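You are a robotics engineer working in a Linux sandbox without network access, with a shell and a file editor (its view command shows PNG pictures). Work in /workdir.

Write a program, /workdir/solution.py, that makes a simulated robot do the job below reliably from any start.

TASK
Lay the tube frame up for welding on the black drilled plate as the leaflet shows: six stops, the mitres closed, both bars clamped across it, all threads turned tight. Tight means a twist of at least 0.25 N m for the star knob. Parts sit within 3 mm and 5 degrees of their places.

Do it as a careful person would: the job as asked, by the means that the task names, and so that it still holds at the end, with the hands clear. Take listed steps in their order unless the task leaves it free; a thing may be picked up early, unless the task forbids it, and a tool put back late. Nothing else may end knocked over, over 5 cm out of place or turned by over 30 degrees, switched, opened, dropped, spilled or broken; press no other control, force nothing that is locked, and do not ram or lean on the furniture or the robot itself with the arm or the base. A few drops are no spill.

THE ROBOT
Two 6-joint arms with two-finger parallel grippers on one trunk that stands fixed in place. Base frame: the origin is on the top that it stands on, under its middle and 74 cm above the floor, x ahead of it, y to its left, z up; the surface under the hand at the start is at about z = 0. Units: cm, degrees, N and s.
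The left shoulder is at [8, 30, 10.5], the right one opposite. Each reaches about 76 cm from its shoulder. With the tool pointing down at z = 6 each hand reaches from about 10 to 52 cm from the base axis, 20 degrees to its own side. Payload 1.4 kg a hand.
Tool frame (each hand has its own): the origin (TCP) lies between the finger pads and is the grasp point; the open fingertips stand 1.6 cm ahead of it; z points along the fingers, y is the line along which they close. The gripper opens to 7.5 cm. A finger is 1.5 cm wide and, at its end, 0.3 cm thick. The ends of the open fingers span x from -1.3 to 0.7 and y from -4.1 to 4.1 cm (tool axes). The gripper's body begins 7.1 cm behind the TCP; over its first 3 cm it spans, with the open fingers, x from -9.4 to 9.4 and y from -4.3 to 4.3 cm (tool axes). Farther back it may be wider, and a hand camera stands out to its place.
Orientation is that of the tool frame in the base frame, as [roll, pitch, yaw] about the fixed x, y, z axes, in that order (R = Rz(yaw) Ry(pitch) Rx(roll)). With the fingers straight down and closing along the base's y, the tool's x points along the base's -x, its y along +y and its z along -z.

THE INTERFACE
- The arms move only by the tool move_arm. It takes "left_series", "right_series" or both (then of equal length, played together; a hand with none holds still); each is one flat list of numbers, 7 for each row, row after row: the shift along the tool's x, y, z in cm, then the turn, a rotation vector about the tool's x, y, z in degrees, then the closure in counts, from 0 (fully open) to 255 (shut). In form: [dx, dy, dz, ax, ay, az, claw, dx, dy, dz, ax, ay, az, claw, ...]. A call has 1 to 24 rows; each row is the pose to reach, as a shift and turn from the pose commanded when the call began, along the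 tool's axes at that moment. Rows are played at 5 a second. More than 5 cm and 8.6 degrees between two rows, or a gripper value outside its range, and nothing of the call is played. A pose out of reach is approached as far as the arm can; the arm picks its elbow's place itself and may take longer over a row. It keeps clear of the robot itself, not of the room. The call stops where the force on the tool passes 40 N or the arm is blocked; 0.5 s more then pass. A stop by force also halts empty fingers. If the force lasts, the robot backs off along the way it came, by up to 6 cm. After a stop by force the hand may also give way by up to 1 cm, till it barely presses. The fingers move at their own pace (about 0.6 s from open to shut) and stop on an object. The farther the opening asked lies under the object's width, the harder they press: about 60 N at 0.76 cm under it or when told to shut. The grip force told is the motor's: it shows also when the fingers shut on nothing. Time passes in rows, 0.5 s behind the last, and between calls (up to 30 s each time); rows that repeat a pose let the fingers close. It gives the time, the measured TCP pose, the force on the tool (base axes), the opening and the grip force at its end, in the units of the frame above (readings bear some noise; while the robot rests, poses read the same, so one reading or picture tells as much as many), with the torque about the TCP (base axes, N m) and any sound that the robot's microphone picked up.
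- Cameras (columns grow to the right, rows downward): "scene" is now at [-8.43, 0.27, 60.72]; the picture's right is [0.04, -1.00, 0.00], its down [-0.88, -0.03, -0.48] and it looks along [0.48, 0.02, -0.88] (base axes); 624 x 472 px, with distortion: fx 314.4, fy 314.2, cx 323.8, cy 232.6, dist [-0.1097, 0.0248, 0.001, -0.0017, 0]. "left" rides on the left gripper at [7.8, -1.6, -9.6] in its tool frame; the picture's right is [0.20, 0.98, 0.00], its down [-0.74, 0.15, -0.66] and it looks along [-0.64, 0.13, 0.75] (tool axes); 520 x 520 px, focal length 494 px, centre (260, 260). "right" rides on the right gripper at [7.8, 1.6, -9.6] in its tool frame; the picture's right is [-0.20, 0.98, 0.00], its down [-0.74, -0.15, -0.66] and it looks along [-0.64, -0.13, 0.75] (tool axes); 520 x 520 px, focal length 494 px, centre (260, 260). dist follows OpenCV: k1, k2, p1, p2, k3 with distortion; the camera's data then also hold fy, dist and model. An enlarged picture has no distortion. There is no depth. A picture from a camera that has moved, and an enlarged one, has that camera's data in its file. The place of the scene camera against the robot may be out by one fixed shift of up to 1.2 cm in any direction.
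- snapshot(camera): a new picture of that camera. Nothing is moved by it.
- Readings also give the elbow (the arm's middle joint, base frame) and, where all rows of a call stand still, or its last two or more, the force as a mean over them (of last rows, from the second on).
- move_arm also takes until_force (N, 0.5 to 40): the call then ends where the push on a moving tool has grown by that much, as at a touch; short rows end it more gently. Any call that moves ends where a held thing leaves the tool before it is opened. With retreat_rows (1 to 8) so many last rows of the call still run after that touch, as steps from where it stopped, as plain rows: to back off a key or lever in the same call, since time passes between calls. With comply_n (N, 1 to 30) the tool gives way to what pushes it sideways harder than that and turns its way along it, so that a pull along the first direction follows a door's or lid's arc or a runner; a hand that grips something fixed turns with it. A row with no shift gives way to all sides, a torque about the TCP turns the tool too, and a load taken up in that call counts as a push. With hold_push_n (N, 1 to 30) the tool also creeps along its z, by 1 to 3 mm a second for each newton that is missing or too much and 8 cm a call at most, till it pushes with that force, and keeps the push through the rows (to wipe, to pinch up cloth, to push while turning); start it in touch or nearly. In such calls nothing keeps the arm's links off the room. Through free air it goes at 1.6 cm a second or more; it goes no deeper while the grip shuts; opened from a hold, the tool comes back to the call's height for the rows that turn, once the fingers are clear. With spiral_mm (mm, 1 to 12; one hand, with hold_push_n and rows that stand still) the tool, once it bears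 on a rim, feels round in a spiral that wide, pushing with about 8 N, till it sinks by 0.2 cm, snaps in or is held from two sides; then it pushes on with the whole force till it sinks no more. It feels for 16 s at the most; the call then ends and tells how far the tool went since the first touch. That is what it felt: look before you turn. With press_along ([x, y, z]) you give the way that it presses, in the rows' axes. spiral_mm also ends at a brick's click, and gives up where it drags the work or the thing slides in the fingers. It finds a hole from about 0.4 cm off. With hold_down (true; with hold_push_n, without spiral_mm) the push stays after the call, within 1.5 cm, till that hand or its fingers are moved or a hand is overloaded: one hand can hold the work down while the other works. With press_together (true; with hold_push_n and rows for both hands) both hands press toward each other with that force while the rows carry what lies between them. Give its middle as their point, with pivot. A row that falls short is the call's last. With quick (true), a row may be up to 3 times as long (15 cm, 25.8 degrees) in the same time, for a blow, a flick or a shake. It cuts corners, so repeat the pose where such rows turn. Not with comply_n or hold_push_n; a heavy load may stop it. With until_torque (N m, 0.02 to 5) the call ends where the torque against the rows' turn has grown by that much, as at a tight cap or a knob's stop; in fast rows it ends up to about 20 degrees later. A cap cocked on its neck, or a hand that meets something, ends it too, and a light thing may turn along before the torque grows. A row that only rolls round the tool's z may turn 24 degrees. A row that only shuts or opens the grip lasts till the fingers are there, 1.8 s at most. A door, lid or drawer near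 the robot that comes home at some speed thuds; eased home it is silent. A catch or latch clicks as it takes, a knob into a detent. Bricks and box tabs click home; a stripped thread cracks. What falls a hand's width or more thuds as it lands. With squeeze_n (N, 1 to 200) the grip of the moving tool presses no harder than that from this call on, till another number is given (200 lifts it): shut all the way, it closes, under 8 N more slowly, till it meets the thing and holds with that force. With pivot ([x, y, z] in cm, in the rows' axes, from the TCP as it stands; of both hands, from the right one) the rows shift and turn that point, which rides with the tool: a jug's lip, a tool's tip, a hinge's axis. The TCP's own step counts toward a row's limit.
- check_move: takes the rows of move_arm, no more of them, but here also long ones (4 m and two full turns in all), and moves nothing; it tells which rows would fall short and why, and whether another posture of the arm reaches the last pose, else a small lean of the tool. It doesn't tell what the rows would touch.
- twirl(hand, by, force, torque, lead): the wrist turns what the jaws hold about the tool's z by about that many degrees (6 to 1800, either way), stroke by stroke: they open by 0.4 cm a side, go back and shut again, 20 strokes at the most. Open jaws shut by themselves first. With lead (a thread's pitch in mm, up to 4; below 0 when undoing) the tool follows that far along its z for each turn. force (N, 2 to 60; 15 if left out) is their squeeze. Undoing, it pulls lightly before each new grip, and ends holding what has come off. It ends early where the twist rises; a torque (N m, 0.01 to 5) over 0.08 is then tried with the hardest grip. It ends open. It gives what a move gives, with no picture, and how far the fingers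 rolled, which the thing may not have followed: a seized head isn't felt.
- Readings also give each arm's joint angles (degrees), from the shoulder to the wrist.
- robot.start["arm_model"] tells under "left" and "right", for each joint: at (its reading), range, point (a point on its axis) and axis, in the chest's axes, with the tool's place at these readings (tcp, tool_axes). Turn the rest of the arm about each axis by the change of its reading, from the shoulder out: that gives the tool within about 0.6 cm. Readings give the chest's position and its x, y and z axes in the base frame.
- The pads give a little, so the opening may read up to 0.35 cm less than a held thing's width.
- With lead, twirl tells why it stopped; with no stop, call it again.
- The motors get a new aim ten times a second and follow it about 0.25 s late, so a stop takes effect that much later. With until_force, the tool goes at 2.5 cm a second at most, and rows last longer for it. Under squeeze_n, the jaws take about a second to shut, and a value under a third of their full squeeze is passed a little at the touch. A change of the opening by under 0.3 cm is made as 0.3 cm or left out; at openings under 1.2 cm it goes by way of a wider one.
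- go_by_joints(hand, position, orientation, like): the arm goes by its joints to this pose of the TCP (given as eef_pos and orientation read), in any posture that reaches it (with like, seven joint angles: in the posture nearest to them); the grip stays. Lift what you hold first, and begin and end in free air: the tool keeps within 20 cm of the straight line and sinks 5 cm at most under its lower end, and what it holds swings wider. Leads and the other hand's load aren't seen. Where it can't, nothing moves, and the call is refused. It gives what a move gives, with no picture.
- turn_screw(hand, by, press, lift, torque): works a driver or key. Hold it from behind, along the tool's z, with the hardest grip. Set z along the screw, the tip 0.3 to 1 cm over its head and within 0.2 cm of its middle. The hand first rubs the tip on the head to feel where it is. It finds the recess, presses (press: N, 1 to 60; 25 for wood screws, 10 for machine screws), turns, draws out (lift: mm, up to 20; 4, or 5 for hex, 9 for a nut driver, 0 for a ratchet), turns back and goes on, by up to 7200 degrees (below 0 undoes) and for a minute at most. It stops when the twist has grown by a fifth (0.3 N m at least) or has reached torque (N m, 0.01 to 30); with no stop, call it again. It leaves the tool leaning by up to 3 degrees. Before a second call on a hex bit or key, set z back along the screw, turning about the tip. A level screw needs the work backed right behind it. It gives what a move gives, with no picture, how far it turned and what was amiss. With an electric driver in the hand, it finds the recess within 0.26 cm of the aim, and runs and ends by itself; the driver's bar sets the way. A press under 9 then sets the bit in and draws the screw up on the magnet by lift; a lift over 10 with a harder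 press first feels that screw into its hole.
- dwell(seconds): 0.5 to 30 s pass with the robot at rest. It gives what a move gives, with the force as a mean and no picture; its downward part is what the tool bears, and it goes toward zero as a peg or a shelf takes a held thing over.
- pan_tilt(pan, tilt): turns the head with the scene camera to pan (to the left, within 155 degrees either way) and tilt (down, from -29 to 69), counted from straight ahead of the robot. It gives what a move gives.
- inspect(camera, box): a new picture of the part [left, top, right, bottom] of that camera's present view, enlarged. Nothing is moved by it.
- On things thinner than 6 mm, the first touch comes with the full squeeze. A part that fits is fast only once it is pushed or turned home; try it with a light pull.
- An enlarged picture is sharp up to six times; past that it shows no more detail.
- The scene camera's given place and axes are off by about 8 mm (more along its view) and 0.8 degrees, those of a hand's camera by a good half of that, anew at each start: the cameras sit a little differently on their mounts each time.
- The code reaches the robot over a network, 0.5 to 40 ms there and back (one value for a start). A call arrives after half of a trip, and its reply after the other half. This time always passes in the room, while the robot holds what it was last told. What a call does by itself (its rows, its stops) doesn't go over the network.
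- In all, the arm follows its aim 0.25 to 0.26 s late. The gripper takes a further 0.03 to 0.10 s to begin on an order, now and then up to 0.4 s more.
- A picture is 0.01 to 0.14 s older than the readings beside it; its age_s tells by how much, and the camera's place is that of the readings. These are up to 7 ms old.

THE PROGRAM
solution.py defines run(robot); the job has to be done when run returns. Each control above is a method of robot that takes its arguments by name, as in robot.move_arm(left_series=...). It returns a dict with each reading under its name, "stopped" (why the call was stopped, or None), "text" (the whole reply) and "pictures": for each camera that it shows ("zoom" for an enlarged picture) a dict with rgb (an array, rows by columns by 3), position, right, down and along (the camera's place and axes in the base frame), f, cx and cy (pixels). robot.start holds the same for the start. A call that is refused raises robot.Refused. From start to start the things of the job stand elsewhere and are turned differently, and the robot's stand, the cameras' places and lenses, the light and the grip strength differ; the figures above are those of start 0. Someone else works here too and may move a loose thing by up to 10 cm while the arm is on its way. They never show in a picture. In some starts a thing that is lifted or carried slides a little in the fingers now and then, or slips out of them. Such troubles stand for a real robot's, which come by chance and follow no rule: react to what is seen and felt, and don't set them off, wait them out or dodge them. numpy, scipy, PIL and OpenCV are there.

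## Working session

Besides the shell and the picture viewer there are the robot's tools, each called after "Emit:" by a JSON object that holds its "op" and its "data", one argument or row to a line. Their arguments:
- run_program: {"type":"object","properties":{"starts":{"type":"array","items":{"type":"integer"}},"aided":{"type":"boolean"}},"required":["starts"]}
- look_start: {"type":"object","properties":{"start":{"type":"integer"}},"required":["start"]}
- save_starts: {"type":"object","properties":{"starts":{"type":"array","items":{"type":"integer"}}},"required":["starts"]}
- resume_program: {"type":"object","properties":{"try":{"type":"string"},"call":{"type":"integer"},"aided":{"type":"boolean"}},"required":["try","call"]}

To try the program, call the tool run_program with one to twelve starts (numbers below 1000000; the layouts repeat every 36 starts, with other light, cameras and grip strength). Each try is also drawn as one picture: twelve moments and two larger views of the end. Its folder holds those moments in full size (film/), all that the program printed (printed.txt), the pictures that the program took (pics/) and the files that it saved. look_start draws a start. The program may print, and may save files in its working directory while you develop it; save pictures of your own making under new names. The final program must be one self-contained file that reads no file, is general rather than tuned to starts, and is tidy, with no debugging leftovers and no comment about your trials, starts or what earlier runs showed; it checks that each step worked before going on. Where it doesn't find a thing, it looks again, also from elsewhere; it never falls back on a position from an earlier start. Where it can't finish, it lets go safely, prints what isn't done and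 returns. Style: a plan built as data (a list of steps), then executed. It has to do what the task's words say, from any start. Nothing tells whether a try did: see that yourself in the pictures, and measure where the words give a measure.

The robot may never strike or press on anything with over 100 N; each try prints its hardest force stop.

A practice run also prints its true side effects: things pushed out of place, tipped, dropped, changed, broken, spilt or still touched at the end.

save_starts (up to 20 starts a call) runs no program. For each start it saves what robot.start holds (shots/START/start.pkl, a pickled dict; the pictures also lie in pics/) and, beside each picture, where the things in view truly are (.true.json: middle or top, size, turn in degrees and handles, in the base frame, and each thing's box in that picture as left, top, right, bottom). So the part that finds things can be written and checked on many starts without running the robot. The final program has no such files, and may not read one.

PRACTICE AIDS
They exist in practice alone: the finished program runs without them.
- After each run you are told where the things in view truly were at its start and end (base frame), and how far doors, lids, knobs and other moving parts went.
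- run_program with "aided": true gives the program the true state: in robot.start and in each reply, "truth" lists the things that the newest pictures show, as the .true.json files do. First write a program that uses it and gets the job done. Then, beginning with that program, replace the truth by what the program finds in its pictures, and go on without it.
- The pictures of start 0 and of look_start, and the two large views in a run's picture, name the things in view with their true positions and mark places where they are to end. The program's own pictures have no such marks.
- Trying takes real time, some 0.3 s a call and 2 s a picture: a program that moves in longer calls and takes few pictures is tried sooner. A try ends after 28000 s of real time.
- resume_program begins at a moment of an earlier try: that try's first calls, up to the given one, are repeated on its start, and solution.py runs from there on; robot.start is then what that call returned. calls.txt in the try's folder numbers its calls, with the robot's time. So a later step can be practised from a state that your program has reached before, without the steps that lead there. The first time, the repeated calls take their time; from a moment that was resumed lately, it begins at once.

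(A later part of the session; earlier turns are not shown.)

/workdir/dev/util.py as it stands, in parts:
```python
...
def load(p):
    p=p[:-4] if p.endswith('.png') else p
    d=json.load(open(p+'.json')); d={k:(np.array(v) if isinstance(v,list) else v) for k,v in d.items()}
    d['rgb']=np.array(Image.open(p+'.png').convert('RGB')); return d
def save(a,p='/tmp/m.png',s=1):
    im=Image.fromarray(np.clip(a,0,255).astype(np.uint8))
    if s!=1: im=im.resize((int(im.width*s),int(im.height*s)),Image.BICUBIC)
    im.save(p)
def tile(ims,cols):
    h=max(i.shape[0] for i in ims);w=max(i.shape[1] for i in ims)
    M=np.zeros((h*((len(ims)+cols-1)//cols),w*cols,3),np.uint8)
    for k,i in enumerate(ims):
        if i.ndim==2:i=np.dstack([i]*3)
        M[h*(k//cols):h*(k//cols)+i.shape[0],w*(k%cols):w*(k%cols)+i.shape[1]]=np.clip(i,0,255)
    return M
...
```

```bash
cd /workdir; ls; ls dev dev/parts; cat dev/parts/a_geom.py
```

```text
dev
pics
runs
shots
solution.py
start0
dev:
build.sh
cal1.py
cal2.py
cal3.py
cal4.py
cal5.py
cal6.py
exp1.py
exp2.py
exph.py
kin0.py
lib.py
mont.py
parts
util.py

dev/parts:
a_geom.py
b_view.py
c_plate.py
import math
from dataclasses import dataclass, field

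import cv2
import numpy as np
from scipy.optimize import least_squares
from scipy.spatial.transform import Rotation

# ---------------------------------------------------------------- geometry

X, Y, Z = np.eye(3)


def turn(vector):
    """Rotation matrix of a rotation vector in degrees."""
    return cv2.Rodrigues(np.radians(np.asarray(vector, float)))[0]


def turn_vector(matrix):
    return np.degrees(Rotation.from_matrix(matrix[:3, :3]).as_rotvec())


def pose(position=(0, 0, 0), rotation=None):
    result = np.eye(4)
    result[:3, 3] = position
    if rotation is not None:
        result[:3, :3] = rotation
    return result


def flat_pose(x, y, z, yaw):
    return pose((x, y, z), turn(Z * yaw))


def inverse(frame):
    back = frame[:3, :3].T
    return pose(-back @ frame[:3, 3], back)


def apply(frame, points):
    return np.asarray(points, float) @ frame[:3, :3].T + frame[:3, 3]


def nudge(step):
    """Small motion from three shifts (cm) and three turns (degrees)."""
    return pose(step[:3], turn(step[3:]))


def shifted(frame, shift):
    return pose(frame[:3, 3] + shift, frame[:3, :3])


def between(first, second, share):
    swing = turn_vector(first[:3, :3].T @ second[:3, :3])
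    return pose(first[:3, 3] + share * (second[:3, 3] - first[:3, 3]), first[:3, :3] @ turn(swing * share))


def gap(first, second):
    """Distance (cm) and angle (degrees) between two poses."""
    return norm(first[:3, 3] - second[:3, 3]), norm(turn_vector(first[:3, :3].T @ second[:3, :3]))


def norm(vector):
    return float(np.linalg.norm(vector))


def unit(vector):
    return vector / (np.linalg.norm(vector, axis=-1, keepdims=True) + 1e-12)


def wrap(angle, period=360.0):
    return (angle + period / 2) % period - period / 2


def heading(vector):
    return math.degrees(math.atan2(vector[1], vector[0]))


def angle_between(first, second):
    return math.degrees(math.acos(np.clip(unit(first) @ unit(second), -1, 1)))


def turn_onto(first, second):
    """Shortest rotation that takes one direction onto another."""
    axis = np.cross(first, second)
    return turn(unit(axis if norm(axis) > 1e-9 else np.cross(first, (0.6, 0.8, 0))) * angle_between(first, second))


def ring(radius, z, count):
    angles = np.arange(count) * 2 * np.pi / count
    return np.stack([radius * np.cos(angles), radius * np.sin(angles), np.full(count, float(z))], 1)


# ---------------------------------------------------------------- kinematics
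# Joints: pan, shoulder, elbow, wrist, swing, roll, counted alike on both arms.

SIDES = {"left": 1, "right": -1}
ARM_FOOT = np.array([6.0, 30.0, 0.0])
SHOULDER = np.array([2.0, 0.0, 10.5])
UPPER_ARM = np.array([0.0, 0.0, 26.4])
FOREARM = np.array([24.5, 0.0, 6.0])
WRIST = np.array([0.0, 0.0, -7.4])
HAND = np.array([-4.4, 0.0, -16.63])
FINGERS_DOWN = np.diag([-1.0, 1.0, -1.0])
JOINT_LOW = np.array([-148.0, -88.0, 2.0, -88.0, -88.0, -118.0])
JOINT_HIGH = np.array([148.0, 118.0, 175.0, 88.0, 88.0, 118.0])


def arm_foot(side):
    return ARM_FOOT * (1, SIDES[side], 1)


def links(side, q):
    """Frames of the six joints and of the tool."""
    frames = [pose(arm_foot(side), turn(Z * q[0]))]
    for offset, swing in ((SHOULDER, Y * q[1]), (UPPER_ARM, Y * (q[2] - 90)), (FOREARM, Y * (q[3] - 90)),
                          (WRIST, X * q[4]), (0 * Z, Z * q[5])):
        frames.append(frames[-1] @ pose(offset, turn(swing)))
    return frames + [frames[-1] @ pose(HAND, FINGERS_DOWN)]


def forward(side, q):
    return links(side, q)[-1]


def joints_for(side, tool):
    """Joint angles for a tool pose, elbow up; None where the arm is too short."""
    hand = tool[:3, :3] @ FINGERS_DOWN
    centre = tool[:3, 3] - hand @ HAND - arm_foot(side)
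    pan = heading(centre)
    local = turn(Z * -pan) @ hand
    pitch = math.atan2(local[0, 2], local[2, 2])
    swing = -math.asin(np.clip(local[1, 2], -1, 1))
    roll = math.atan2(local[1, 0], local[1, 1])
    out = math.hypot(centre[0], centre[1]) - WRIST[2] * math.sin(pitch) - SHOULDER[0]
    up = centre[2] - WRIST[2] * math.cos(pitch) - SHOULDER[2]
    upper, fore = norm(UPPER_ARM), norm(FOREARM)
    cosine = (out * out + up * up - upper * upper - fore * fore) / (2 * upper * fore)
    if abs(cosine) > 1:
        return None
    bend = math.acos(cosine)
    shoulder = math.degrees(math.atan2(out, up) - math.atan2(fore * math.sin(bend), upper + fore * cosine))
    elbow = math.degrees(bend + math.atan2(FOREARM[2], FOREARM[0]))
    return np.array([pan, shoulder, elbow, math.degrees(pitch) + 180 - shoulder - elbow,
                     math.degrees(swing), math.degrees(roll)])


def joint_room(q):
    """Degrees left to the nearest joint limit."""
    return -90.0 if q is None else float(np.minimum(q - JOINT_LOW, JOINT_HIGH - q).min())


def tool_pose(position, yaw, lean=0.0):
    """Fingers down, the hand camera looking toward yaw, the fingertips leaning that way."""
    return pose(position, turn(Z * yaw) @ turn(Y * -lean) @ FINGERS_DOWN)
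```

```bash
cd /workdir/dev; cat parts/b_view.py parts/c_plate.py; cat build.sh lib.py util.py
```

```text
# ---------------------------------------------------------------- pictures


class View:
    """A picture with its camera; frame is the camera's pose in the frame that is being worked in."""

    def __init__(self, picture):
        self.rgb = np.asarray(picture["rgb"], np.uint8)
        self.height, self.width = self.rgb.shape[:2]
        self.focal = np.array([picture["f"], picture.get("fy", picture["f"])], float)
        self.centre = np.array([picture["cx"], picture["cy"]], float) - 0.5
        self.lens = np.array(picture.get("dist", np.zeros(5)), float)
        axes = np.array([picture["right"], picture["down"], picture["along"]], float).T
        self.told = pose(picture["position"], Rotation.from_matrix(axes).as_matrix())
        self.frame = self.told
        self.colour = cv2.GaussianBlur(self.rgb.astype(np.float32), (0, 0), 0.8)
        self.grey = self.colour.mean(2)

    def project(self, points, frame=None):
        frame = self.frame if frame is None else frame
        local = (np.asarray(points, float) - frame[:3, 3]) @ frame[:3, :3]
        flat = local[..., :2] / np.maximum(local[..., 2:], 1e-3)
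        if self.lens.any():
            k1, k2, p1, p2, _ = self.lens
            x, y = flat[..., 0], flat[..., 1]
            r2 = np.minimum(x * x + y * y, 2.5)
            scale = 1 + k1 * r2 + k2 * r2 * r2
            flat = np.stack([x * scale + 2 * p1 * x * y + p2 * (r2 + 2 * x * x),
                             y * scale + 2 * p2 * x * y + p1 * (r2 + 2 * y * y)], -1)
        return flat * self.focal + self.centre

    def rays(self, pixels):
        flat = (np.asarray(pixels, float) - self.centre) / self.focal
        if self.lens.any():
            flat = cv2.undistortPoints(flat.reshape(-1, 1, 2), np.eye(3), self.lens).reshape(flat.shape)
        return unit(np.concatenate([flat, np.ones_like(flat[..., :1])], -1) @ self.frame[:3, :3].T)

    def on_level(self, pixels, z):
        """Where the pixels' rays meet the height z."""
        rays, eye = self.rays(pixels), self.frame[:3, 3]
        return eye + rays * (z - eye[2]) / np.minimum(rays[..., 2:], -1e-3)

    def holds(self, pixels, border=2):
        return ((pixels >= border) & (pixels < (self.width - border, self.height - border))).all(-1)

    def scale_at(self, point):
        """Pixels to the centimetre."""
        return self.focal[0] / max((point - self.frame[:3, 3]) @ self.frame[:3, 2], 1.0)


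def sample(image, pixels):
    pixels = np.clip(np.asarray(pixels, np.float32), -9999, 9999)
    shape = pixels.shape[:-1]
    rows = pixels.reshape(shape[0], -1, 2)
    values = cv2.remap(image, rows, None, cv2.INTER_LINEAR, borderMode=cv2.BORDER_REPLICATE)
    return values.reshape(shape + image.shape[2:])


def level_grid(low, high, z, density):
    xs, ys = (np.arange(low[k], high[k], 1 / density) for k in range(2))
    return np.stack(np.broadcast_arrays(xs[:, None], ys[None, :], float(z)), -1)


def disc(radius):
    span = np.arange(-math.ceil(radius), math.ceil(radius) + 1)
    return np.clip(radius + 0.5 - np.hypot(span[:, None], span[None, :]), 0, 1).astype(np.float32)


def solve(residual, start, spread, scale, rounds=6):
    """Robust Gauss-Newton fit of parameters that are believed within spread of zero."""
    value, spread = np.array(start, float), np.asarray(spread, float)
    for _ in range(rounds):
        error = residual(value)
        slope = np.stack([(residual(value + 1e-3 * axis) - error) / 1e-3 for axis in np.eye(len(value))], 1)
        weight = 1 / (scale ** 2 + error ** 2) / (1 + (error / (3 * scale)) ** 2)
        normal = slope.T @ (slope * weight[:, None]) + np.diag(spread ** -2.0)
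        step = np.linalg.solve(normal, slope.T @ (weight * error) + value / spread ** 2)
        value -= step
        if np.abs(step).max() < 1e-3:
            break
    return value, normal


def find_edges(image, pixels, normals, reach, rising=0, floor=1.0):
    """Offset along each normal of the best edge within reach, and whether there is one.

    rising: 1 where the picture must grow along the normal, -1 where it must fall, 0 for any change.
    """
    steps = np.arange(-reach - 1.0, reach + 1.01, 0.5)
    profile = sample(image, pixels[:, None] + normals[:, None] * steps[:, None])
    slope = (profile[:, 4:] - profile[:, :-4]) / 2
    if slope.ndim == 3:
        slope = np.linalg.norm(slope, axis=2) / math.sqrt(slope.shape[2])
    else:
        rising = np.broadcast_to(rising, len(pixels))[:, None]
        slope = np.where(rising == 0, np.abs(slope), slope * rising)
    steps = steps[2:-2]
    peak = (slope[:, 1:-1] >= slope[:, :-2]) & (slope[:, 1:-1] > slope[:, 2:])
    best = (peak * slope[:, 1:-1] * (1 - 0.5 * (steps[1:-1] / reach) ** 2)).argmax(1) + 1
    row = np.arange(len(pixels))
    before, top, after = slope[row, best - 1], slope[row, best], slope[row, best + 1]
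    offset = steps[best] + 0.25 * np.clip((before - after) / np.minimum(before - 2 * top + after, -1e-6), -2, 2)
    return offset, peak[row, best - 1] & (top > floor)


def normals_of(pixels, ahead, inside):
    """Unit normals of an outline at pixels, which runs on toward ahead; they point away from inside."""
    normals = unit(ahead - pixels)[:, ::-1] * (1, -1)
    return normals * np.sign(((pixels - inside) * normals).sum(1, keepdims=True) + 1e-9)


# ---------------------------------------------------------------- the plate
# Plate frame: origin on the table under the plate's middle, y along its long side.

PLATE_TOP = 4.4
PLATE_HALF = np.array([12.5, 17.5])
PITCH = 5.0
HOLE_RADIUS = 0.8
STUDS = [(0.0, -5.0), (0.0, 5.0)]
HOLES = np.array([(PITCH * i, PITCH * j, PLATE_TOP) for i in range(-2, 3) for j in range(-3, 4)
                  if (PITCH * i, PITCH * j) not in STUDS])


def rough_plate(view):
    """Pose of the plate in the view's frame, from the grid of dark holes, and how well it shows."""
    density, low = 3.0, np.array([5.0, -75.0])
    pixels = view.project(level_grid(low, (65, 75), PLATE_TOP, density))
    shade = np.log(sample(view.grey, pixels) + 6)
    inner = cv2.filter2D(shade, -1, disc(0.5 * density) / disc(0.5 * density).sum())
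    around = [np.roll(inner, np.round(step[:2]).astype(int), (0, 1)) for step in ring(1.6 * density, 0, 8)]
    holes = np.clip(np.sort(around, 0)[1] - inner, 0, 0.6) * view.holds(pixels)
    holes = cv2.GaussianBlur(holes.astype(np.float32), (0, 0), 1.0)
    best = (0.0, None)
    for yaw in np.arange(-24, 24.1, 1.0):
        steps = np.round(apply(flat_pose(0, 0, 0, yaw), HOLES)[:, :2] * density).astype(int)
        votes = sum(np.roll(holes, -step, (0, 1)) for step in steps) / len(steps)
        cell = np.unravel_index(votes.argmax(), votes.shape)
        if votes[cell] > best[0]:
            best = (float(votes[cell]), flat_pose(*(low + np.array(cell) / density), 0, yaw))
    return best[1], best[0]


def dark_spots(view):
    """Middles of the round black spots that could be holes; the view's frame is the plate's."""
    size = int(min(view.scale_at(view.on_level(np.array([view.width / 2, view.height * 0.2]), PLATE_TOP)), 45) * 2.2) | 1
    smooth = cv2.GaussianBlur(view.grey, (0, 0), max(0.6, size / 60))
    ground = cv2.morphologyEx(smooth, cv2.MORPH_CLOSE, np.ones((size, size), np.uint8))
    spots = []
    for share in (0.3, 0.45, 0.6):
        mask = (smooth < share * np.minimum(ground, 110)).astype(np.uint8)
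        for outline in cv2.findContours(mask, cv2.RETR_LIST, cv2.CHAIN_APPROX_NONE)[0]:
            outline = outline[:, 0].astype(float)
            if len(outline) < 10 or not view.holds(outline, 1).all():
                continue
            flat = view.on_level(outline, PLATE_TOP)[:, :2].astype(np.float32)
            middle, sides, _ = cv2.fitEllipse(flat * 100)
            sides = np.array(sides) / 100
            fill = cv2.contourArea(flat) / (np.pi / 4 * sides.prod() + 1e-9)
            if 1.0 < sides.min() and sides.max() < 2.3 and sides.max() < 1.5 * sides.min() and abs(fill - 1) < 0.08:
                pixel = view.project(np.append(np.array(middle) / 100, PLATE_TOP))
                if all(norm(pixel - other) > 5 for other in spots):
                    spots.append(pixel)
    return np.array(spots).reshape(-1, 2)


def match_holes(view, anchor, spread, empty):
    """Camera pose that lays the hole grid on the dark spots; it turns about the anchor point."""
    spots = dark_spots(view)
    if len(spots) < 3:
        return None
    pivot, first = pose(anchor), view.frame

    def camera(step):
        return pivot @ nudge(step) @ inverse(pivot) @ first

    seen = view.on_level(spots, PLATE_TOP)
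    ground = np.median(sample(view.colour, view.project((seen[:, None] + ring(1.5, 0, 6)).reshape(-1, 3))), 0)
    order = np.argsort(np.linalg.norm(seen - anchor, axis=1))
    starts = [np.zeros(3)]
    for point in seen[order[:3]]:
        starts += [hole - point for hole in empty if norm(hole - point) < 1.5 + 3 * spread[0]]
    best = (0.0, None)
    for shift in starts:
        step = np.append(shift, (0, 0, 0))
        for count, gate in ((3, 1.6), (5, 1.4), (8, 1.0), (40, 0.7), (40, 0.3)):
            view.frame = camera(step)
            apart = np.linalg.norm(view.on_level(spots[order[:count]], PLATE_TOP)[:, None] - empty, axis=2)
            close = apart.min(1) < gate
            pixels, holes = spots[order[:count]][close], empty[apart.argmin(1)][close]
            if len(holes):
                step, _ = solve(lambda s: (view.project(holes, camera(s)) - pixels).ravel(), step, spread, 4 * gate, 4)
        expected = view.project(empty, camera(step))
        bright = view.holds(expected) & (sample(view.colour, expected)[:, 0] > 1.4 * ground[0])
        score = len(holes) - bright.sum() - 0.1 * ((step / spread) ** 2).sum()
        if len(holes) >= 3 and score > best[0]:
            best = (score, camera(step))
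    view.frame = first
    return best[1]


def fit_holes(view, anchor, spread, empty=HOLES, rough=True):
    """Moves the view's camera so that the rims of the holes fit; gives the count of holes that bear it out."""
    first, pivot = view.frame, pose(anchor)
    matched = match_holes(view, anchor, spread, empty) if rough else first
    if matched is None:
        return 0
    change = inverse(pivot) @ matched @ inverse(first) @ pivot
    step = np.append(change[:3, 3], turn_vector(change))

    def camera(s):
        return pivot @ nudge(s) @ inverse(pivot) @ first

    rim = ring(HOLE_RADIUS, 0, 20)
    points = (empty[:, None] + rim).reshape(-1, 3)
    ahead = (empty[:, None] + rim + 0.01 * np.cross(Z, rim)).reshape(-1, 3)
    middles = np.repeat(empty, len(rim), 0)
    facing = -unit(points - matched[:3, 3])[:, 2] > 0.3
    step = np.append(step, 0.0)
    for reach, scale in ((5, 1.5), (3, 0.6), (2, 0.4)):
        frame = camera(step[:6])
        pixels = view.project(points, frame)
        normals = normals_of(pixels, view.project(ahead, frame), view.project(middles, frame))
        offset, found = find_edges(view.grey, pixels, normals, reach, 1, 2.0)
        dark, light = (sample(view.grey, pixels + normals * (offset[:, None] + d)) for d in (-2.5, 2.5))
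        found &= view.holds(pixels, reach + 3) & facing & (dark < 0.6 * light)
        found &= np.repeat(found.reshape(len(empty), -1).mean(1) > 0.45, len(rim))
        if found.sum() < 30:
            return 0
        target, normal, used = (pixels + normals * offset[:, None])[found], normals[found], points[found]

        def residual(s):
            return ((view.project(used, camera(s[:6])) - target) * normal).sum(1) + s[6]

        step, view.certainty = solve(residual, step, np.append(spread, 0.5), scale)
    good = np.zeros(len(points), bool)
    good[found] = np.abs(residual(step)) < 0.9
    view.frame, view.misfit = camera(step[:6]), float(np.median(np.abs(residual(step))))
    view.bias = step[6]
    return int((good.reshape(len(empty), -1).mean(1) > 0.5).sum())

#!/bin/bash
# usage: build.sh [experiment file]
cd /workdir/dev; cat parts/*.py $@ > ../solution.py; python3 -c "import ast;ast.parse(open('/workdir/solution.py').read())"; wc -l ../solution.py
import glob
for _f in sorted(glob.glob('/workdir/dev/parts/*.py')):
    exec(compile(open(_f).read(),_f,'exec'))
from util import *
import numpy as np, json, cv2, pickle, glob
from PIL import Image
np.set_printoptions(precision=3,suppress=True,linewidth=170)
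def load(p):
    p=p[:-4] if p.endswith('.png') else p
    d=json.load(open(p+'.json')); d={k:(np.array(v) if isinstance(v,list) else v) for k,v in d.items()}
    d['rgb']=np.array(Image.open(p+'.png').convert('RGB')); return d
def save(a,p='/tmp/m.png',s=1):
    im=Image.fromarray(np.clip(a,0,255).astype(np.uint8))
    if s!=1: im=im.resize((int(im.width*s),int(im.height*s)),Image.BICUBIC)
    im.save(p)
def tile(ims,cols):
    h=max(i.shape[0] for i in ims);w=max(i.shape[1] for i in ims)
    M=np.zeros((h*((len(ims)+cols-1)//cols),w*cols,3),np.uint8)
    for k,i in enumerate(ims):
        if i.ndim==2:i=np.dstack([i]*3)
        M[h*(k//cols):h*(k//cols)+i.shape[0],w*(k%cols):w*(k%cols)+i.shape[1]]=np.clip(i,0,255)
    return M
def gridview(v,frame,half,z,den=60,gamma=0.7):
    import lib
    g=lib.level_grid((-half[0],-half[1]),half,z,den); im=lib.sample(v.rgb.astype(np.float32),v.project(lib.apply(frame,g)))
    im=(255*(im/255)**gamma).astype(np.uint8).copy()
    for x in np.arange(-int(half[0]),half[0],0.5):
        for y in np.arange(-int(half[1]),half[1],0.5):
            cv2.circle(im,(int((y+half[1])*den),int((x+half[0])*den)),2 if (x%1==0 and y%1==0) else 1,(0,255,0) if x==0 or y==0 else (0,0,255),-1)
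    return im
```

View /workdir/start0/pics/000_scene.png

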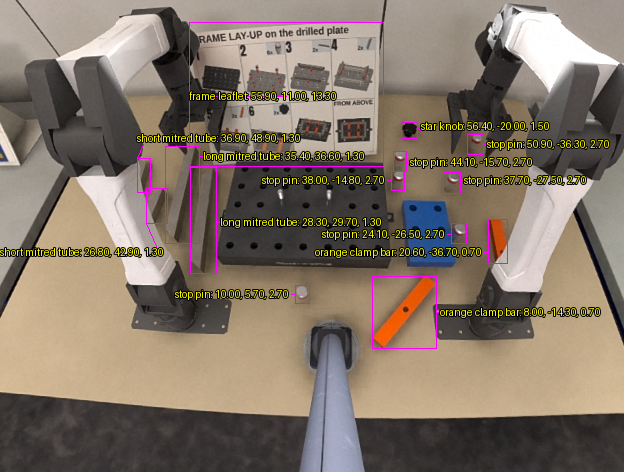

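```bash
cd /workdir/dev; cat exph.py exp2.py; echo ------; cat cal4.py; echo -----; cat cal6.py
```

```text
import pickle
def read(r,side): return pose(r[side+'_eef_pos'],Rotation.from_euler('xyz',r[side+'_orientation'],degrees=True).as_matrix())
class A:
    def __init__(s,robot,side): s.robot=robot;s.side=side;s.cmd=None;s.claw=0
    def jump(s,T):
        s.r=s.robot.go_by_joints(hand=s.side,position=T[:3,3].tolist(),orientation=Rotation.from_matrix(T[:3,:3]).as_euler('xyz',degrees=True).tolist()); s.cmd=T; return s.r
    def rows(s,Ts,**kw):
        out=[]
        for T in Ts:
            D=inverse(s.cmd)@T; out+=[*D[:3,3],*turn_vector(D),s.claw]
        s.r=s.robot.move_arm(**{s.side+'_series':[float(v) for v in out]},**kw); s.cmd=Ts[-1]; return s.r
    def go(s,T,step=3,**kw):
        d,a=gap(s.cmd,T); n=max(1,math.ceil(max(d/step,a/8)))
        return s.rows([between(s.cmd,T,(k+1)/n) for k in range(n)],**kw)

def box_around(view,p,half):
    u=view.project(np.array(p,float)); s=view.scale_at(np.array(p,float))*half
    return [int(max(0,u[0]-s)),int(max(0,u[1]-s*0.75)),int(min(view.width,u[0]+s)),int(min(view.height,u[1]+s*0.75))]
def run(robot):
    np.set_printoptions(precision=2,suppress=True,linewidth=160)
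    rng=np.random.default_rng(2)
    sv=View(robot.start['pictures']['scene'])
    P,sc=rough_plate(sv)
    log=[];fing=[];scene=[]
    arms={s:A(robot,s) for s in SIDES}
    for s in SIDES: arms[s].jump(tool_pose((8,58*SIDES[s],20),90*SIDES[s],15))
    r=robot.inspect(camera='scene',box=box_around(sv,apply(P,(0,0,4)),21)); scene.append((r['pictures']['zoom'],r['truth']))
    truth=robot.snapshot(camera='scene'); scene.append((truth['pictures']['scene'],truth['truth']));truth=truth['truth']
    for t in truth:
        if t['name']!='frame leaflet':
            r=robot.inspect(camera='scene',box=box_around(sv,t['centre'],17 if 'tube' in t['name'] else 11)); scene.append((r['pictures']['zoom'],t))
    for side in ('right','left'):
        a=arms[side]; home=tool_pose((8,58*SIDES[side],20),90*SIDES[side],15)
        a.jump(tool_pose((22,12*SIDES[side],16),-70*SIDES[side],0))
        a.jump(tool_pose((10,2*SIDES[side],14),-100*SIDES[side],-5) if side=='xx' else tool_pose((25,50*SIDES[side],14),-20*SIDES[side],-5))
        for claw in (0,85,170,255,0):
            a.claw=claw; r=a.rows([a.cmd]*4); fing.append((side,r[side+'_opening'],read(r,side),robot.snapshot(camera=side)['pictures'][side]))
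        a.claw=255
        n=0;tries=0
        while n<26 and tries<30000:
            tries+=1
            p=apply(P,(rng.uniform(-20,5),rng.uniform(-22,22),rng.uniform(14,19)))
            pan=heading(p-arm_foot(side))
            T=tool_pose(p,pan+rng.uniform(-110,110),rng.uniform(-15,18)); T=T@pose(rotation=turn(X*rng.uniform(-18,18)))
            q=joints_for(side,T)
            if joint_room(q)<2 or norm((p-arm_foot(side))[:2])<20: continue
            cam=apply(T,(7.8,0,-9.6)); d=T[:3,:3]@np.array([-.45,0,.89]); l=apply(inverse(P),cam+d*(cam[2]-4.4)/-d[2])
            if abs(l[0])>7 or abs(l[1])>12: continue
            try: r=a.jump(T); r=a.go(T)
            except robot.Refused as e: print(e); continue
            pic=robot.snapshot(camera=side)['pictures'][side]
            log.append(dict(side=side,cmd=T,r={k:v for k,v in r.items() if k not in('pictures','truth')},pic=pic)); n+=1
        if side=='right':
            LAG=np.array([0.25,0.55,0.5,0.3,0.25,0.25])
            for name in ('plain','dither','dither2','dither3','ff'):
                errs=[];dq=[]; g=np.random.default_rng(5)
                T0=tool_pose((32,-12,14),40); a.jump(T0)
                for k in range(10):
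                    T=shifted(T0,g.uniform(-.5,.5,3)); q=joints_for(side,T)
                    if name=='plain': rows=[T]
                    if name=='dither': rows=[forward(side,q+LAG*f) for f in (2.5,-2.2,1.9,-1.6,1.3,-1.0,.7,-.4,0)]
                    if name=='dither2': rows=[forward(side,q+LAG*f) for f in (2.5,2.5,-2,-2,1.5,1.5,-1.2,-1.2,.9,.9,0)]
                    if name=='dither3': rows=[forward(side,q+LAG*f) for f in (-3,-3,-2,-1,0,.5,1,1,1,0)]
                    if name=='ff':
                        now=joints_for(side,read(a.r,side)); rows=[forward(side,q+LAG*np.clip((q-now)/0.1,-1,1))]*3+[T]
                    r=a.rows(rows); errs.append(read(r,side)[:3,3]-T[:3,3]); dq.append(joints_for(side,read(r,side))-q)
                print(name,'mean',np.mean(errs,0),'std',np.std(errs,0),'dq',np.mean(dq,0),np.std(dq,0))
        a.jump(home)
    pickle.dump(dict(P=P,log=log,fing=fing,scene=scene),open('calib.pkl','wb'))
------
from lib import *
ALL=pickle.load(open('/tmp/cal_all.pkl','rb'))
def tau(side,q):
    L=links(side,q); masses=[(1.47,apply(L[1],(0,0,13))),(0.98,apply(L[2],(12,0,5))),(0.47,apply(L[3],(0,0,-5))),(0.4,L[4][:3,3]),(0.8,apply(L[5],(0.5,0,-5)))]
    ax=[Z,L[1][:3,1],L[2][:3,1],L[3][:3,1],L[4][:3,0],L[5][:3,2]]
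    return np.array([sum(np.cross(p-L[j][:3,3],-Z*mm*9.81)@ax[j] for mm,p in masses[max(j-1,0):])/100 for j in range(6)])
def mount(side):
    s=SIDES[side]; along=unit(np.array([-.6435,.133*s,.754])); right=unit(np.array([.2025*s,.979,0])); right=unit(right-along*(right@along))
    return pose((7.8,-1.6*s,-9.6),np.array([right,np.cross(along,right),along]).T)
MM={}
for run,(P,Pt,out) in ALL.items():
    if Pt is None: Pt=flat_pose(34.58,1,0,0)
    for side in SIDES:
        es=[e for e in out if e['side']==side]
        for e in es:
            e['q']=joints_for(side,e['T']); e['tau']=tau(side,e['q']); e['lag']=e['q']-joints_for(side,e['cmd']); e['dp']=(Pt@e['cam']@inverse(mount(side)))[:3,3]-e['T'][:3,3]
        es=[e for e in es if np.abs(e['dp']).max()<3]
        if run=='005_start3': print(np.mean([inverse(e['T'])@e['told'] for e in es],0))
        def res(o):
            r=[]
            for e in es:
                q=e['q']+o[:6]+o[12:18]*e['tau']+o[18:24]*np.tanh(e['lag']/0.1)
                Ta=forward(side,q); Tb=Pt@e['cam']@inverse(mount(side)@nudge(o[6:12]))
                r+=[*(Ta[:3,3]-Tb[:3,3]-o[24:27])/0.03,*turn_vector(Ta[:3,:3]@Tb[:3,:3].T)/0.07]
            return np.r_[r,o/np.r_[[3]*6,[.4]*3,[.5]*3,[1]*6,[1]*6,[1,1,1]]]
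        s=least_squares(res,np.zeros(27)); r=s.fun[:-27].reshape(-1,6)*np.r_[[.03]*3,[.07]*3]; o=s.x.round(2)
        print(run,side,len(es),'rms',r.std(0).round(2),'\n   off',o[:6],'mount',o[6:12],'\n   flex',o[12:18],'lash',o[18:24],'base',o[24:])
        MM[run,side]=mount(side)@nudge(s.x[6:12])
pickle.dump(MM,open('/tmp/mounts.pkl','wb'))
-----
__name__='x'
exec(open('cal5.py').read())
for run,side,Pt,es in sets:
    def res(o):
        r=[]
        for e in es:
            q=e['q']+o[:6]+np.array([.14,.03,.02,.02,.03,.02])*np.tanh(e['lag']/.1)+np.array([0,.06,.18,.3,.5,0])*e['tau']
            Ta=nudge(np.r_[o[12:15],o[15:17],0])@forward(side,q); Tb=Pt@e['cam']@inverse(mount(side)@nudge(o[6:12]))
            r+=[*(Ta[:3,3]-Tb[:3,3])/0.03,*turn_vector(Ta[:3,:3]@Tb[:3,:3].T)/0.07]
        return np.array(r)
    for sp in (1e-3,1):
        o=least_squares(lambda o:np.r_[res(o),o/np.r_[[3]*6,[.4]*3,[.5]*3,[2,2,1],sp,sp]],np.zeros(17),method='lm').x
        r=res(o).reshape(-1,6)*np.r_[[.03]*3,[.07]*3]
        print(run,side,r.std(0).round(2),o.round(2))
        if (run,side,sp)==('005_start15','left',1e-3):
            for e,x in sorted(zip(es,r),key=lambda a:a[0]['q'][0]): print(e['q'].round(0),x.round(2))
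```

```bash
cd /workdir; python3 - <<'E'
import json,glob,numpy as np
for s in range(18):
    items={}
    for f in glob.glob(f'shots/{s}/pics/*.true.json'):
        d=json.load(open(f))
        if s==0 and 'scene' in f: print(json.dumps(d)[:1500])
        L=d if isinstance(d,list) else d.get('things',d)
        for it in L:
            items[(it['name'],tuple(np.round(it.get('middle',it.get('top')),0)))]=it
    print(s, [(k[0].split()[0][:5]+k[0].split()[-1][:3],[int(x) for x in k[1][:2]]) for k in sorted(items) if k[0].split()[-1] in('pin','tube','bar','knob','plate')])
E
ls runs runs/005_start3 | head -40
```

```text
{"time_s": 0.0, "things": [{"name": "stop pin", "centre": [38.0, -14.8, 2.7], "size": [2.4, 2.4, 5.4], "yaw": -18.0, "tilt": 0, "foot_top_z": [0.0, 5.4], "box": [391, 171, 404, 190]}, {"name": "stop pin", "centre": [37.7, -27.5, 2.7], "size": [2.4, 2.4, 5.4], "yaw": 29.0, "tilt": 0, "foot_top_z": [0.0, 5.4], "box": [443, 172, 460, 193]}, {"name": "stop pin", "centre": [10.0, 5.7, 2.7], "size": [2.4, 2.4, 5.4], "yaw": 88.0, "tilt": 0, "foot_top_z": [0.0, 5.4], "box": [295, 285, 309, 303]}, {"name": "stop pin", "centre": [50.9, -36.3, 2.7], "size": [2.4, 2.4, 5.4], "yaw": 85.0, "tilt": 0, "foot_top_z": [0.0, 5.4], "box": [467, 134, 483, 154]}, {"name": "stop pin", "centre": [44.1, -15.7, 2.7], "size": [2.4, 2.4, 5.4], "yaw": 89.0, "tilt": 0, "foot_top_z": [0.0, 5.4], "box": [393, 151, 406, 171]}, {"name": "stop pin", "centre": [24.1, -26.5, 2.7], "size": [2.4, 2.4, 5.4], "yaw": 148.0, "tilt": 0, "foot_top_z": [0.0, 5.4], "box": [451, 223, 466, 243]}, {"name": "long mitred tube", "centre": [28.3, 29.7, 1.3], "size": [27.4, 2.5, 2.5], "yaw": 6.0, "tilt": 0, "foot_top_z": [0.0, 2.5], "box": [190, 167, 216, 273]}, {"name": "long mitred tube", "centre": [35.4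, 36.6, 1.3], "size": [27.4, 2.5, 2.5], "yaw": 4.0, "tilt": 0, "foot_top_z": [0.0, 2.5], "box": [165, 146, 199, 243]}, {"name": "short mitred tube", "centre": [26.8, 42.9, 1.3], "size": [17.4, 2.5, 2.5], "yaw": -4.0, "tilt": 0, "foot_top_z": [0.0, 2.5], "box": [146, 188, 167, 223]}, {"name": "short mitred tube", "centre": [36.9,
runs:
001_start0
003_start0
004_start2
004_start8
005_start10
005_start15
005_start3

runs/005_start3:
calib.pkl
calls.txt
film
film.png
pics
printed.txt
solution.pyAttributeError: 'NoneType' object has no attribute 'rint'

The above exception was the direct cause of the following exception:

Traceback (most recent call last):
  File "<stdin>", line 9, in <module>
TypeError: loop of ufunc does not support argument 0 of type NoneType which has no callable rint method
```

```bash
cd /workdir; python3 - <<'E'
import json,glob,numpy as np
for s in range(18):
    items={}
    for f in glob.glob(f'shots/{s}/pics/*.true.json'):
        for it in json.load(open(f))['things']:
            items[(it['name'],tuple(np.round(it['centre'],0)))]=it
    def f(it):
        n=it['name'].split(); nm={'pin':'p','tube':n[0][0].upper(),'bar':'b','knob':'k','plate':'PL','leaflet':'LF'}.get(n[-1])
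        if nm is None: return None
        return f"{nm}({it['centre'][0]:.0f},{it['centre'][1]:.0f}"+(f",{it['yaw']:.0f}" if nm in('L','S','b','PL','LF') else '')+(f",t{it['tilt']}" if it['tilt'] and nm!='LF' else '')+')'
    print(s,' '.join(x for x in (f(items[k]) for k in sorted(items)) if x))
print(set(it['name'] for s in range(18) for f in glob.glob(f'shots/{s}/pics/*.true.json') for it in json.load(open(f))['things']))
E
cat runs/005_start3/printed.txt | cut -c1-1500 | tail -20
```

```text
0 LF(56,11,-84) L(28,30,6) L(35,37,4) b(8,-14,-132) b(21,-37,-94) S(27,43,-4) S(37,49,-175) k(56,-20) p(10,6) p(24,-26) p(38,-28) p(38,-15) p(44,-16) p(51,-36)
1 LF(61,17,-88) L(28,33,16) L(38,42,-4) b(13,-13,178) b(25,-32,-75) S(36,47,-1) k(51,-39) k(52,-15) p(25,-25) p(38,-31) p(51,-24) p(60,-27) p(60,-14)
2 LF(64,-0,-94) L(37,23,-4) L(38,30,-8) b(16,-43,136) b(40,-37,84) S(26,49,162) S(31,37,8) k(43,-47) k(46,-21) p(7,-8) p(13,-20) p(21,-7) p(49,-14) p(54,-36)
3 L(33,20,-3) L(37,14,-3) b(17,-47,-143) b(43,-58,94) S(32,37,162) S(38,27,6) k(28,-61) k(37,-47) p(15,-33,t90) p(15,-19) p(18,-10) p(26,-29) p(31,-48) p(48,-41)
4 LF(66,2,-94) L(31,24,-176) L(41,30,-5) b(27,-42,-75) b(50,-38,-89) S(40,38,11) k(13,-3) k(43,-26) p(12,-12) p(18,-29) p(22,-53) p(23,-35) p(39,-42) p(42,-19)
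5 LF(63,-8,-89) L(35,13,-172) L(36,20,-1) b(15,-43,73) b(26,-54,-116) S(23,38,27) S(29,28,-4) k(45,-59) k(46,-32) p(29,-44) p(38,-49) p(38,-28) p(48,-38) p(48,-20) p(57,-35)
6 LF(64,3,-91) L(28,34,8) L(36,23,-14) b(22,-39,77) b(40,-40,-170) S(12,9,-116) S(17,45,41) k(41,-22) k(49,-38) p(14,-18) p(15,-10) p(22,-51) p(50,-11) p(54,-27)
7 LF(66,5,-93) L(39,42,3) L(40,36,3) b(22,-32,93) b(45,-39,-86) S(32,50,-5) S(46,58,163) k(6,-14) k(42,-24) p(14,1) p(40,-8) p(48,-6) p(49,4) p(50,-19) p(61,-22)
8 LF(66,2,-88) L(28,24,-13) L(42,31,0) b(39,-34,101) b(42,-48,-2) S(30,36,3) S(32,48,175) k(45,-24) k(59,-35) p(18,14) p(19,-4) p(24,-35) p(51,-20) p(51,-11)
9 LF(63,-0,-88) L(35,14,-5) L(36,25,172) b(24,-60,22) b(26,-46,106) S(29,35,-4) S(46,43,3) k(47,-30) k(61,-39) p(13,-0) p(28,-29) p(32,-58) p(35,-30,t24) p(42,-47) p(50,-8)
10 LF(64,11,-89) L(26,35,5) L(43,42,3) b(33,-44,-57) b(36,-23,-83) S(38,50,6) k(15,-8) k(51,-19) p(13,-16) p(14,12) p(17,4) p(36,-29) p(41,-9) p(48,-6)
11 L(24,-8,-170) L(46,1,5) b(21,-78,115) b(32,-65,-71) S(23,4,-39) S(41,15,155) k(40,-52) k(56,-61) p(7,-45) p(11,-55) p(18,-64) p(21,-41) p(44,-61)
12 L(37,-6,-7) L(38,0,1) b(32,-65,-89) b(34,-70,-85) S(25,18,-63) S(44,8,21) k(49,-17) k(57,-61) p(8,-48) p(21,-70) p(25,-48) p(43,-51) p(50,-58)
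13 L(16,-20,78) L(23,3,9) b(13,-45,-7) b(18,-83,-158) S(42,23,-160) S(46,14,10) k(46,-51) k(50,-71) p(11,-58) p(27,-67) p(27,-49) p(40,-68) p(56,-56)
14 LF(64,4,-86) L(28,24,-171) L(29,31,-175) b(26,-40,-92) b(31,-36,-89) S(25,41,151) S(40,52,1) k(8,-17) k(45,-22) p(17,1) p(23,-19,t27) p(38,-45) p(51,-26) p(56,-22)
15 LF(65,15,-87) L(16,45,-1) L(33,51,-4) b(26,-22,-10) b(51,-21,87) S(27,66,-144) S(42,66,103) k(44,-8) k(52,-15) p(14,9) p(17,-14) p(20,-2) p(21,4) p(37,1) p(45,2)
16 L(31,21,1) L(40,16,2) b(18,-44,83) b(36,-62,-169) S(40,27,-5) S(43,38,138) k(15,-18) k(43,-31) p(14,-33) p(18,-6) p(27,-28) p(47,-48) p(50,-24) p(66,-37)
17 LF(64,-24,-96) L(30,4,-171) L(37,12,3) b(5,-44,-96) b(12,-61,-152) S(35,19,5) S(42,30,-4) k(26,-38) p(15,-9) p(18,-22) p(32,-39) p(43,-38,t90) p(44,-45) p(48,-35)
{'frame leaflet', 'short mitred tube', 'long mitred tube', 'orange clamp bar', 'stop pin', 'star knob', 'yellow spatter cup'}
plain mean [ 0.01 -0.07  0.01] std [0.12 0.14 0.15] dq [ 0.04  0.16 -0.2   0.28 -0.32 -0.04] [0.18 0.51 0.52 0.25 0.02 0.22]
dither mean [-0.03 -0.03 -0.01] std [0.09 0.05 0.05] dq [ 0.02 -0.    0.05  0.06 -0.06 -0.01] [0.06 0.13 0.16 0.17 0.07 0.07]
dither2 mean [-0.03 -0.08 -0.01] std [0.04 0.04 0.1 ] dq [-0.07 -0.    0.06  0.12  0.01  0.09] [0.08 0.14 0.3  0.23 0.05 0.1 ]
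dither3 mean [-0.08 -0.16 -0.07] std [0.06 0.05 0.05] dq [-0.07 -0.02  0.26  0.14 -0.11  0.08] [0.07 0.1  0.18 0.11 0.04 0.07]
ff mean [-0.04 -0.01 -0.03] std [0.06 0.05 0.07] dq [ 0.06  0.13 -0.05  0.15 -0.09 -0.11] [0.04 0.08 0.19 0.14 0.08 0.08]
```

```bash
cd /workdir/dev; cat > /tmp/t1.py <<'E'
import sys; sys.path.insert(0,'/workdir/dev')
from lib import *
d=pickle.load(open('/workdir/runs/005_start3/calib.pkl','rb'))
ims=[f[3]['rgb'] for f in d['fing'] ][:4]+[f[3]['rgb'] for f in d['fing'] ][5:9]
print([(f[0],f[1]) for f in d['fing']])
save(tile(ims,4),s=0.8)
E
python3 /tmp/t1.py
```

```text
[('right', 7.5), ('right', 4.99), ('right', 2.51), ('right', 0.0), ('right', 7.5), ('left', 7.5), ('left', 4.99), ('left', 2.51), ('left', 0.0), ('left', 7.47)]
```

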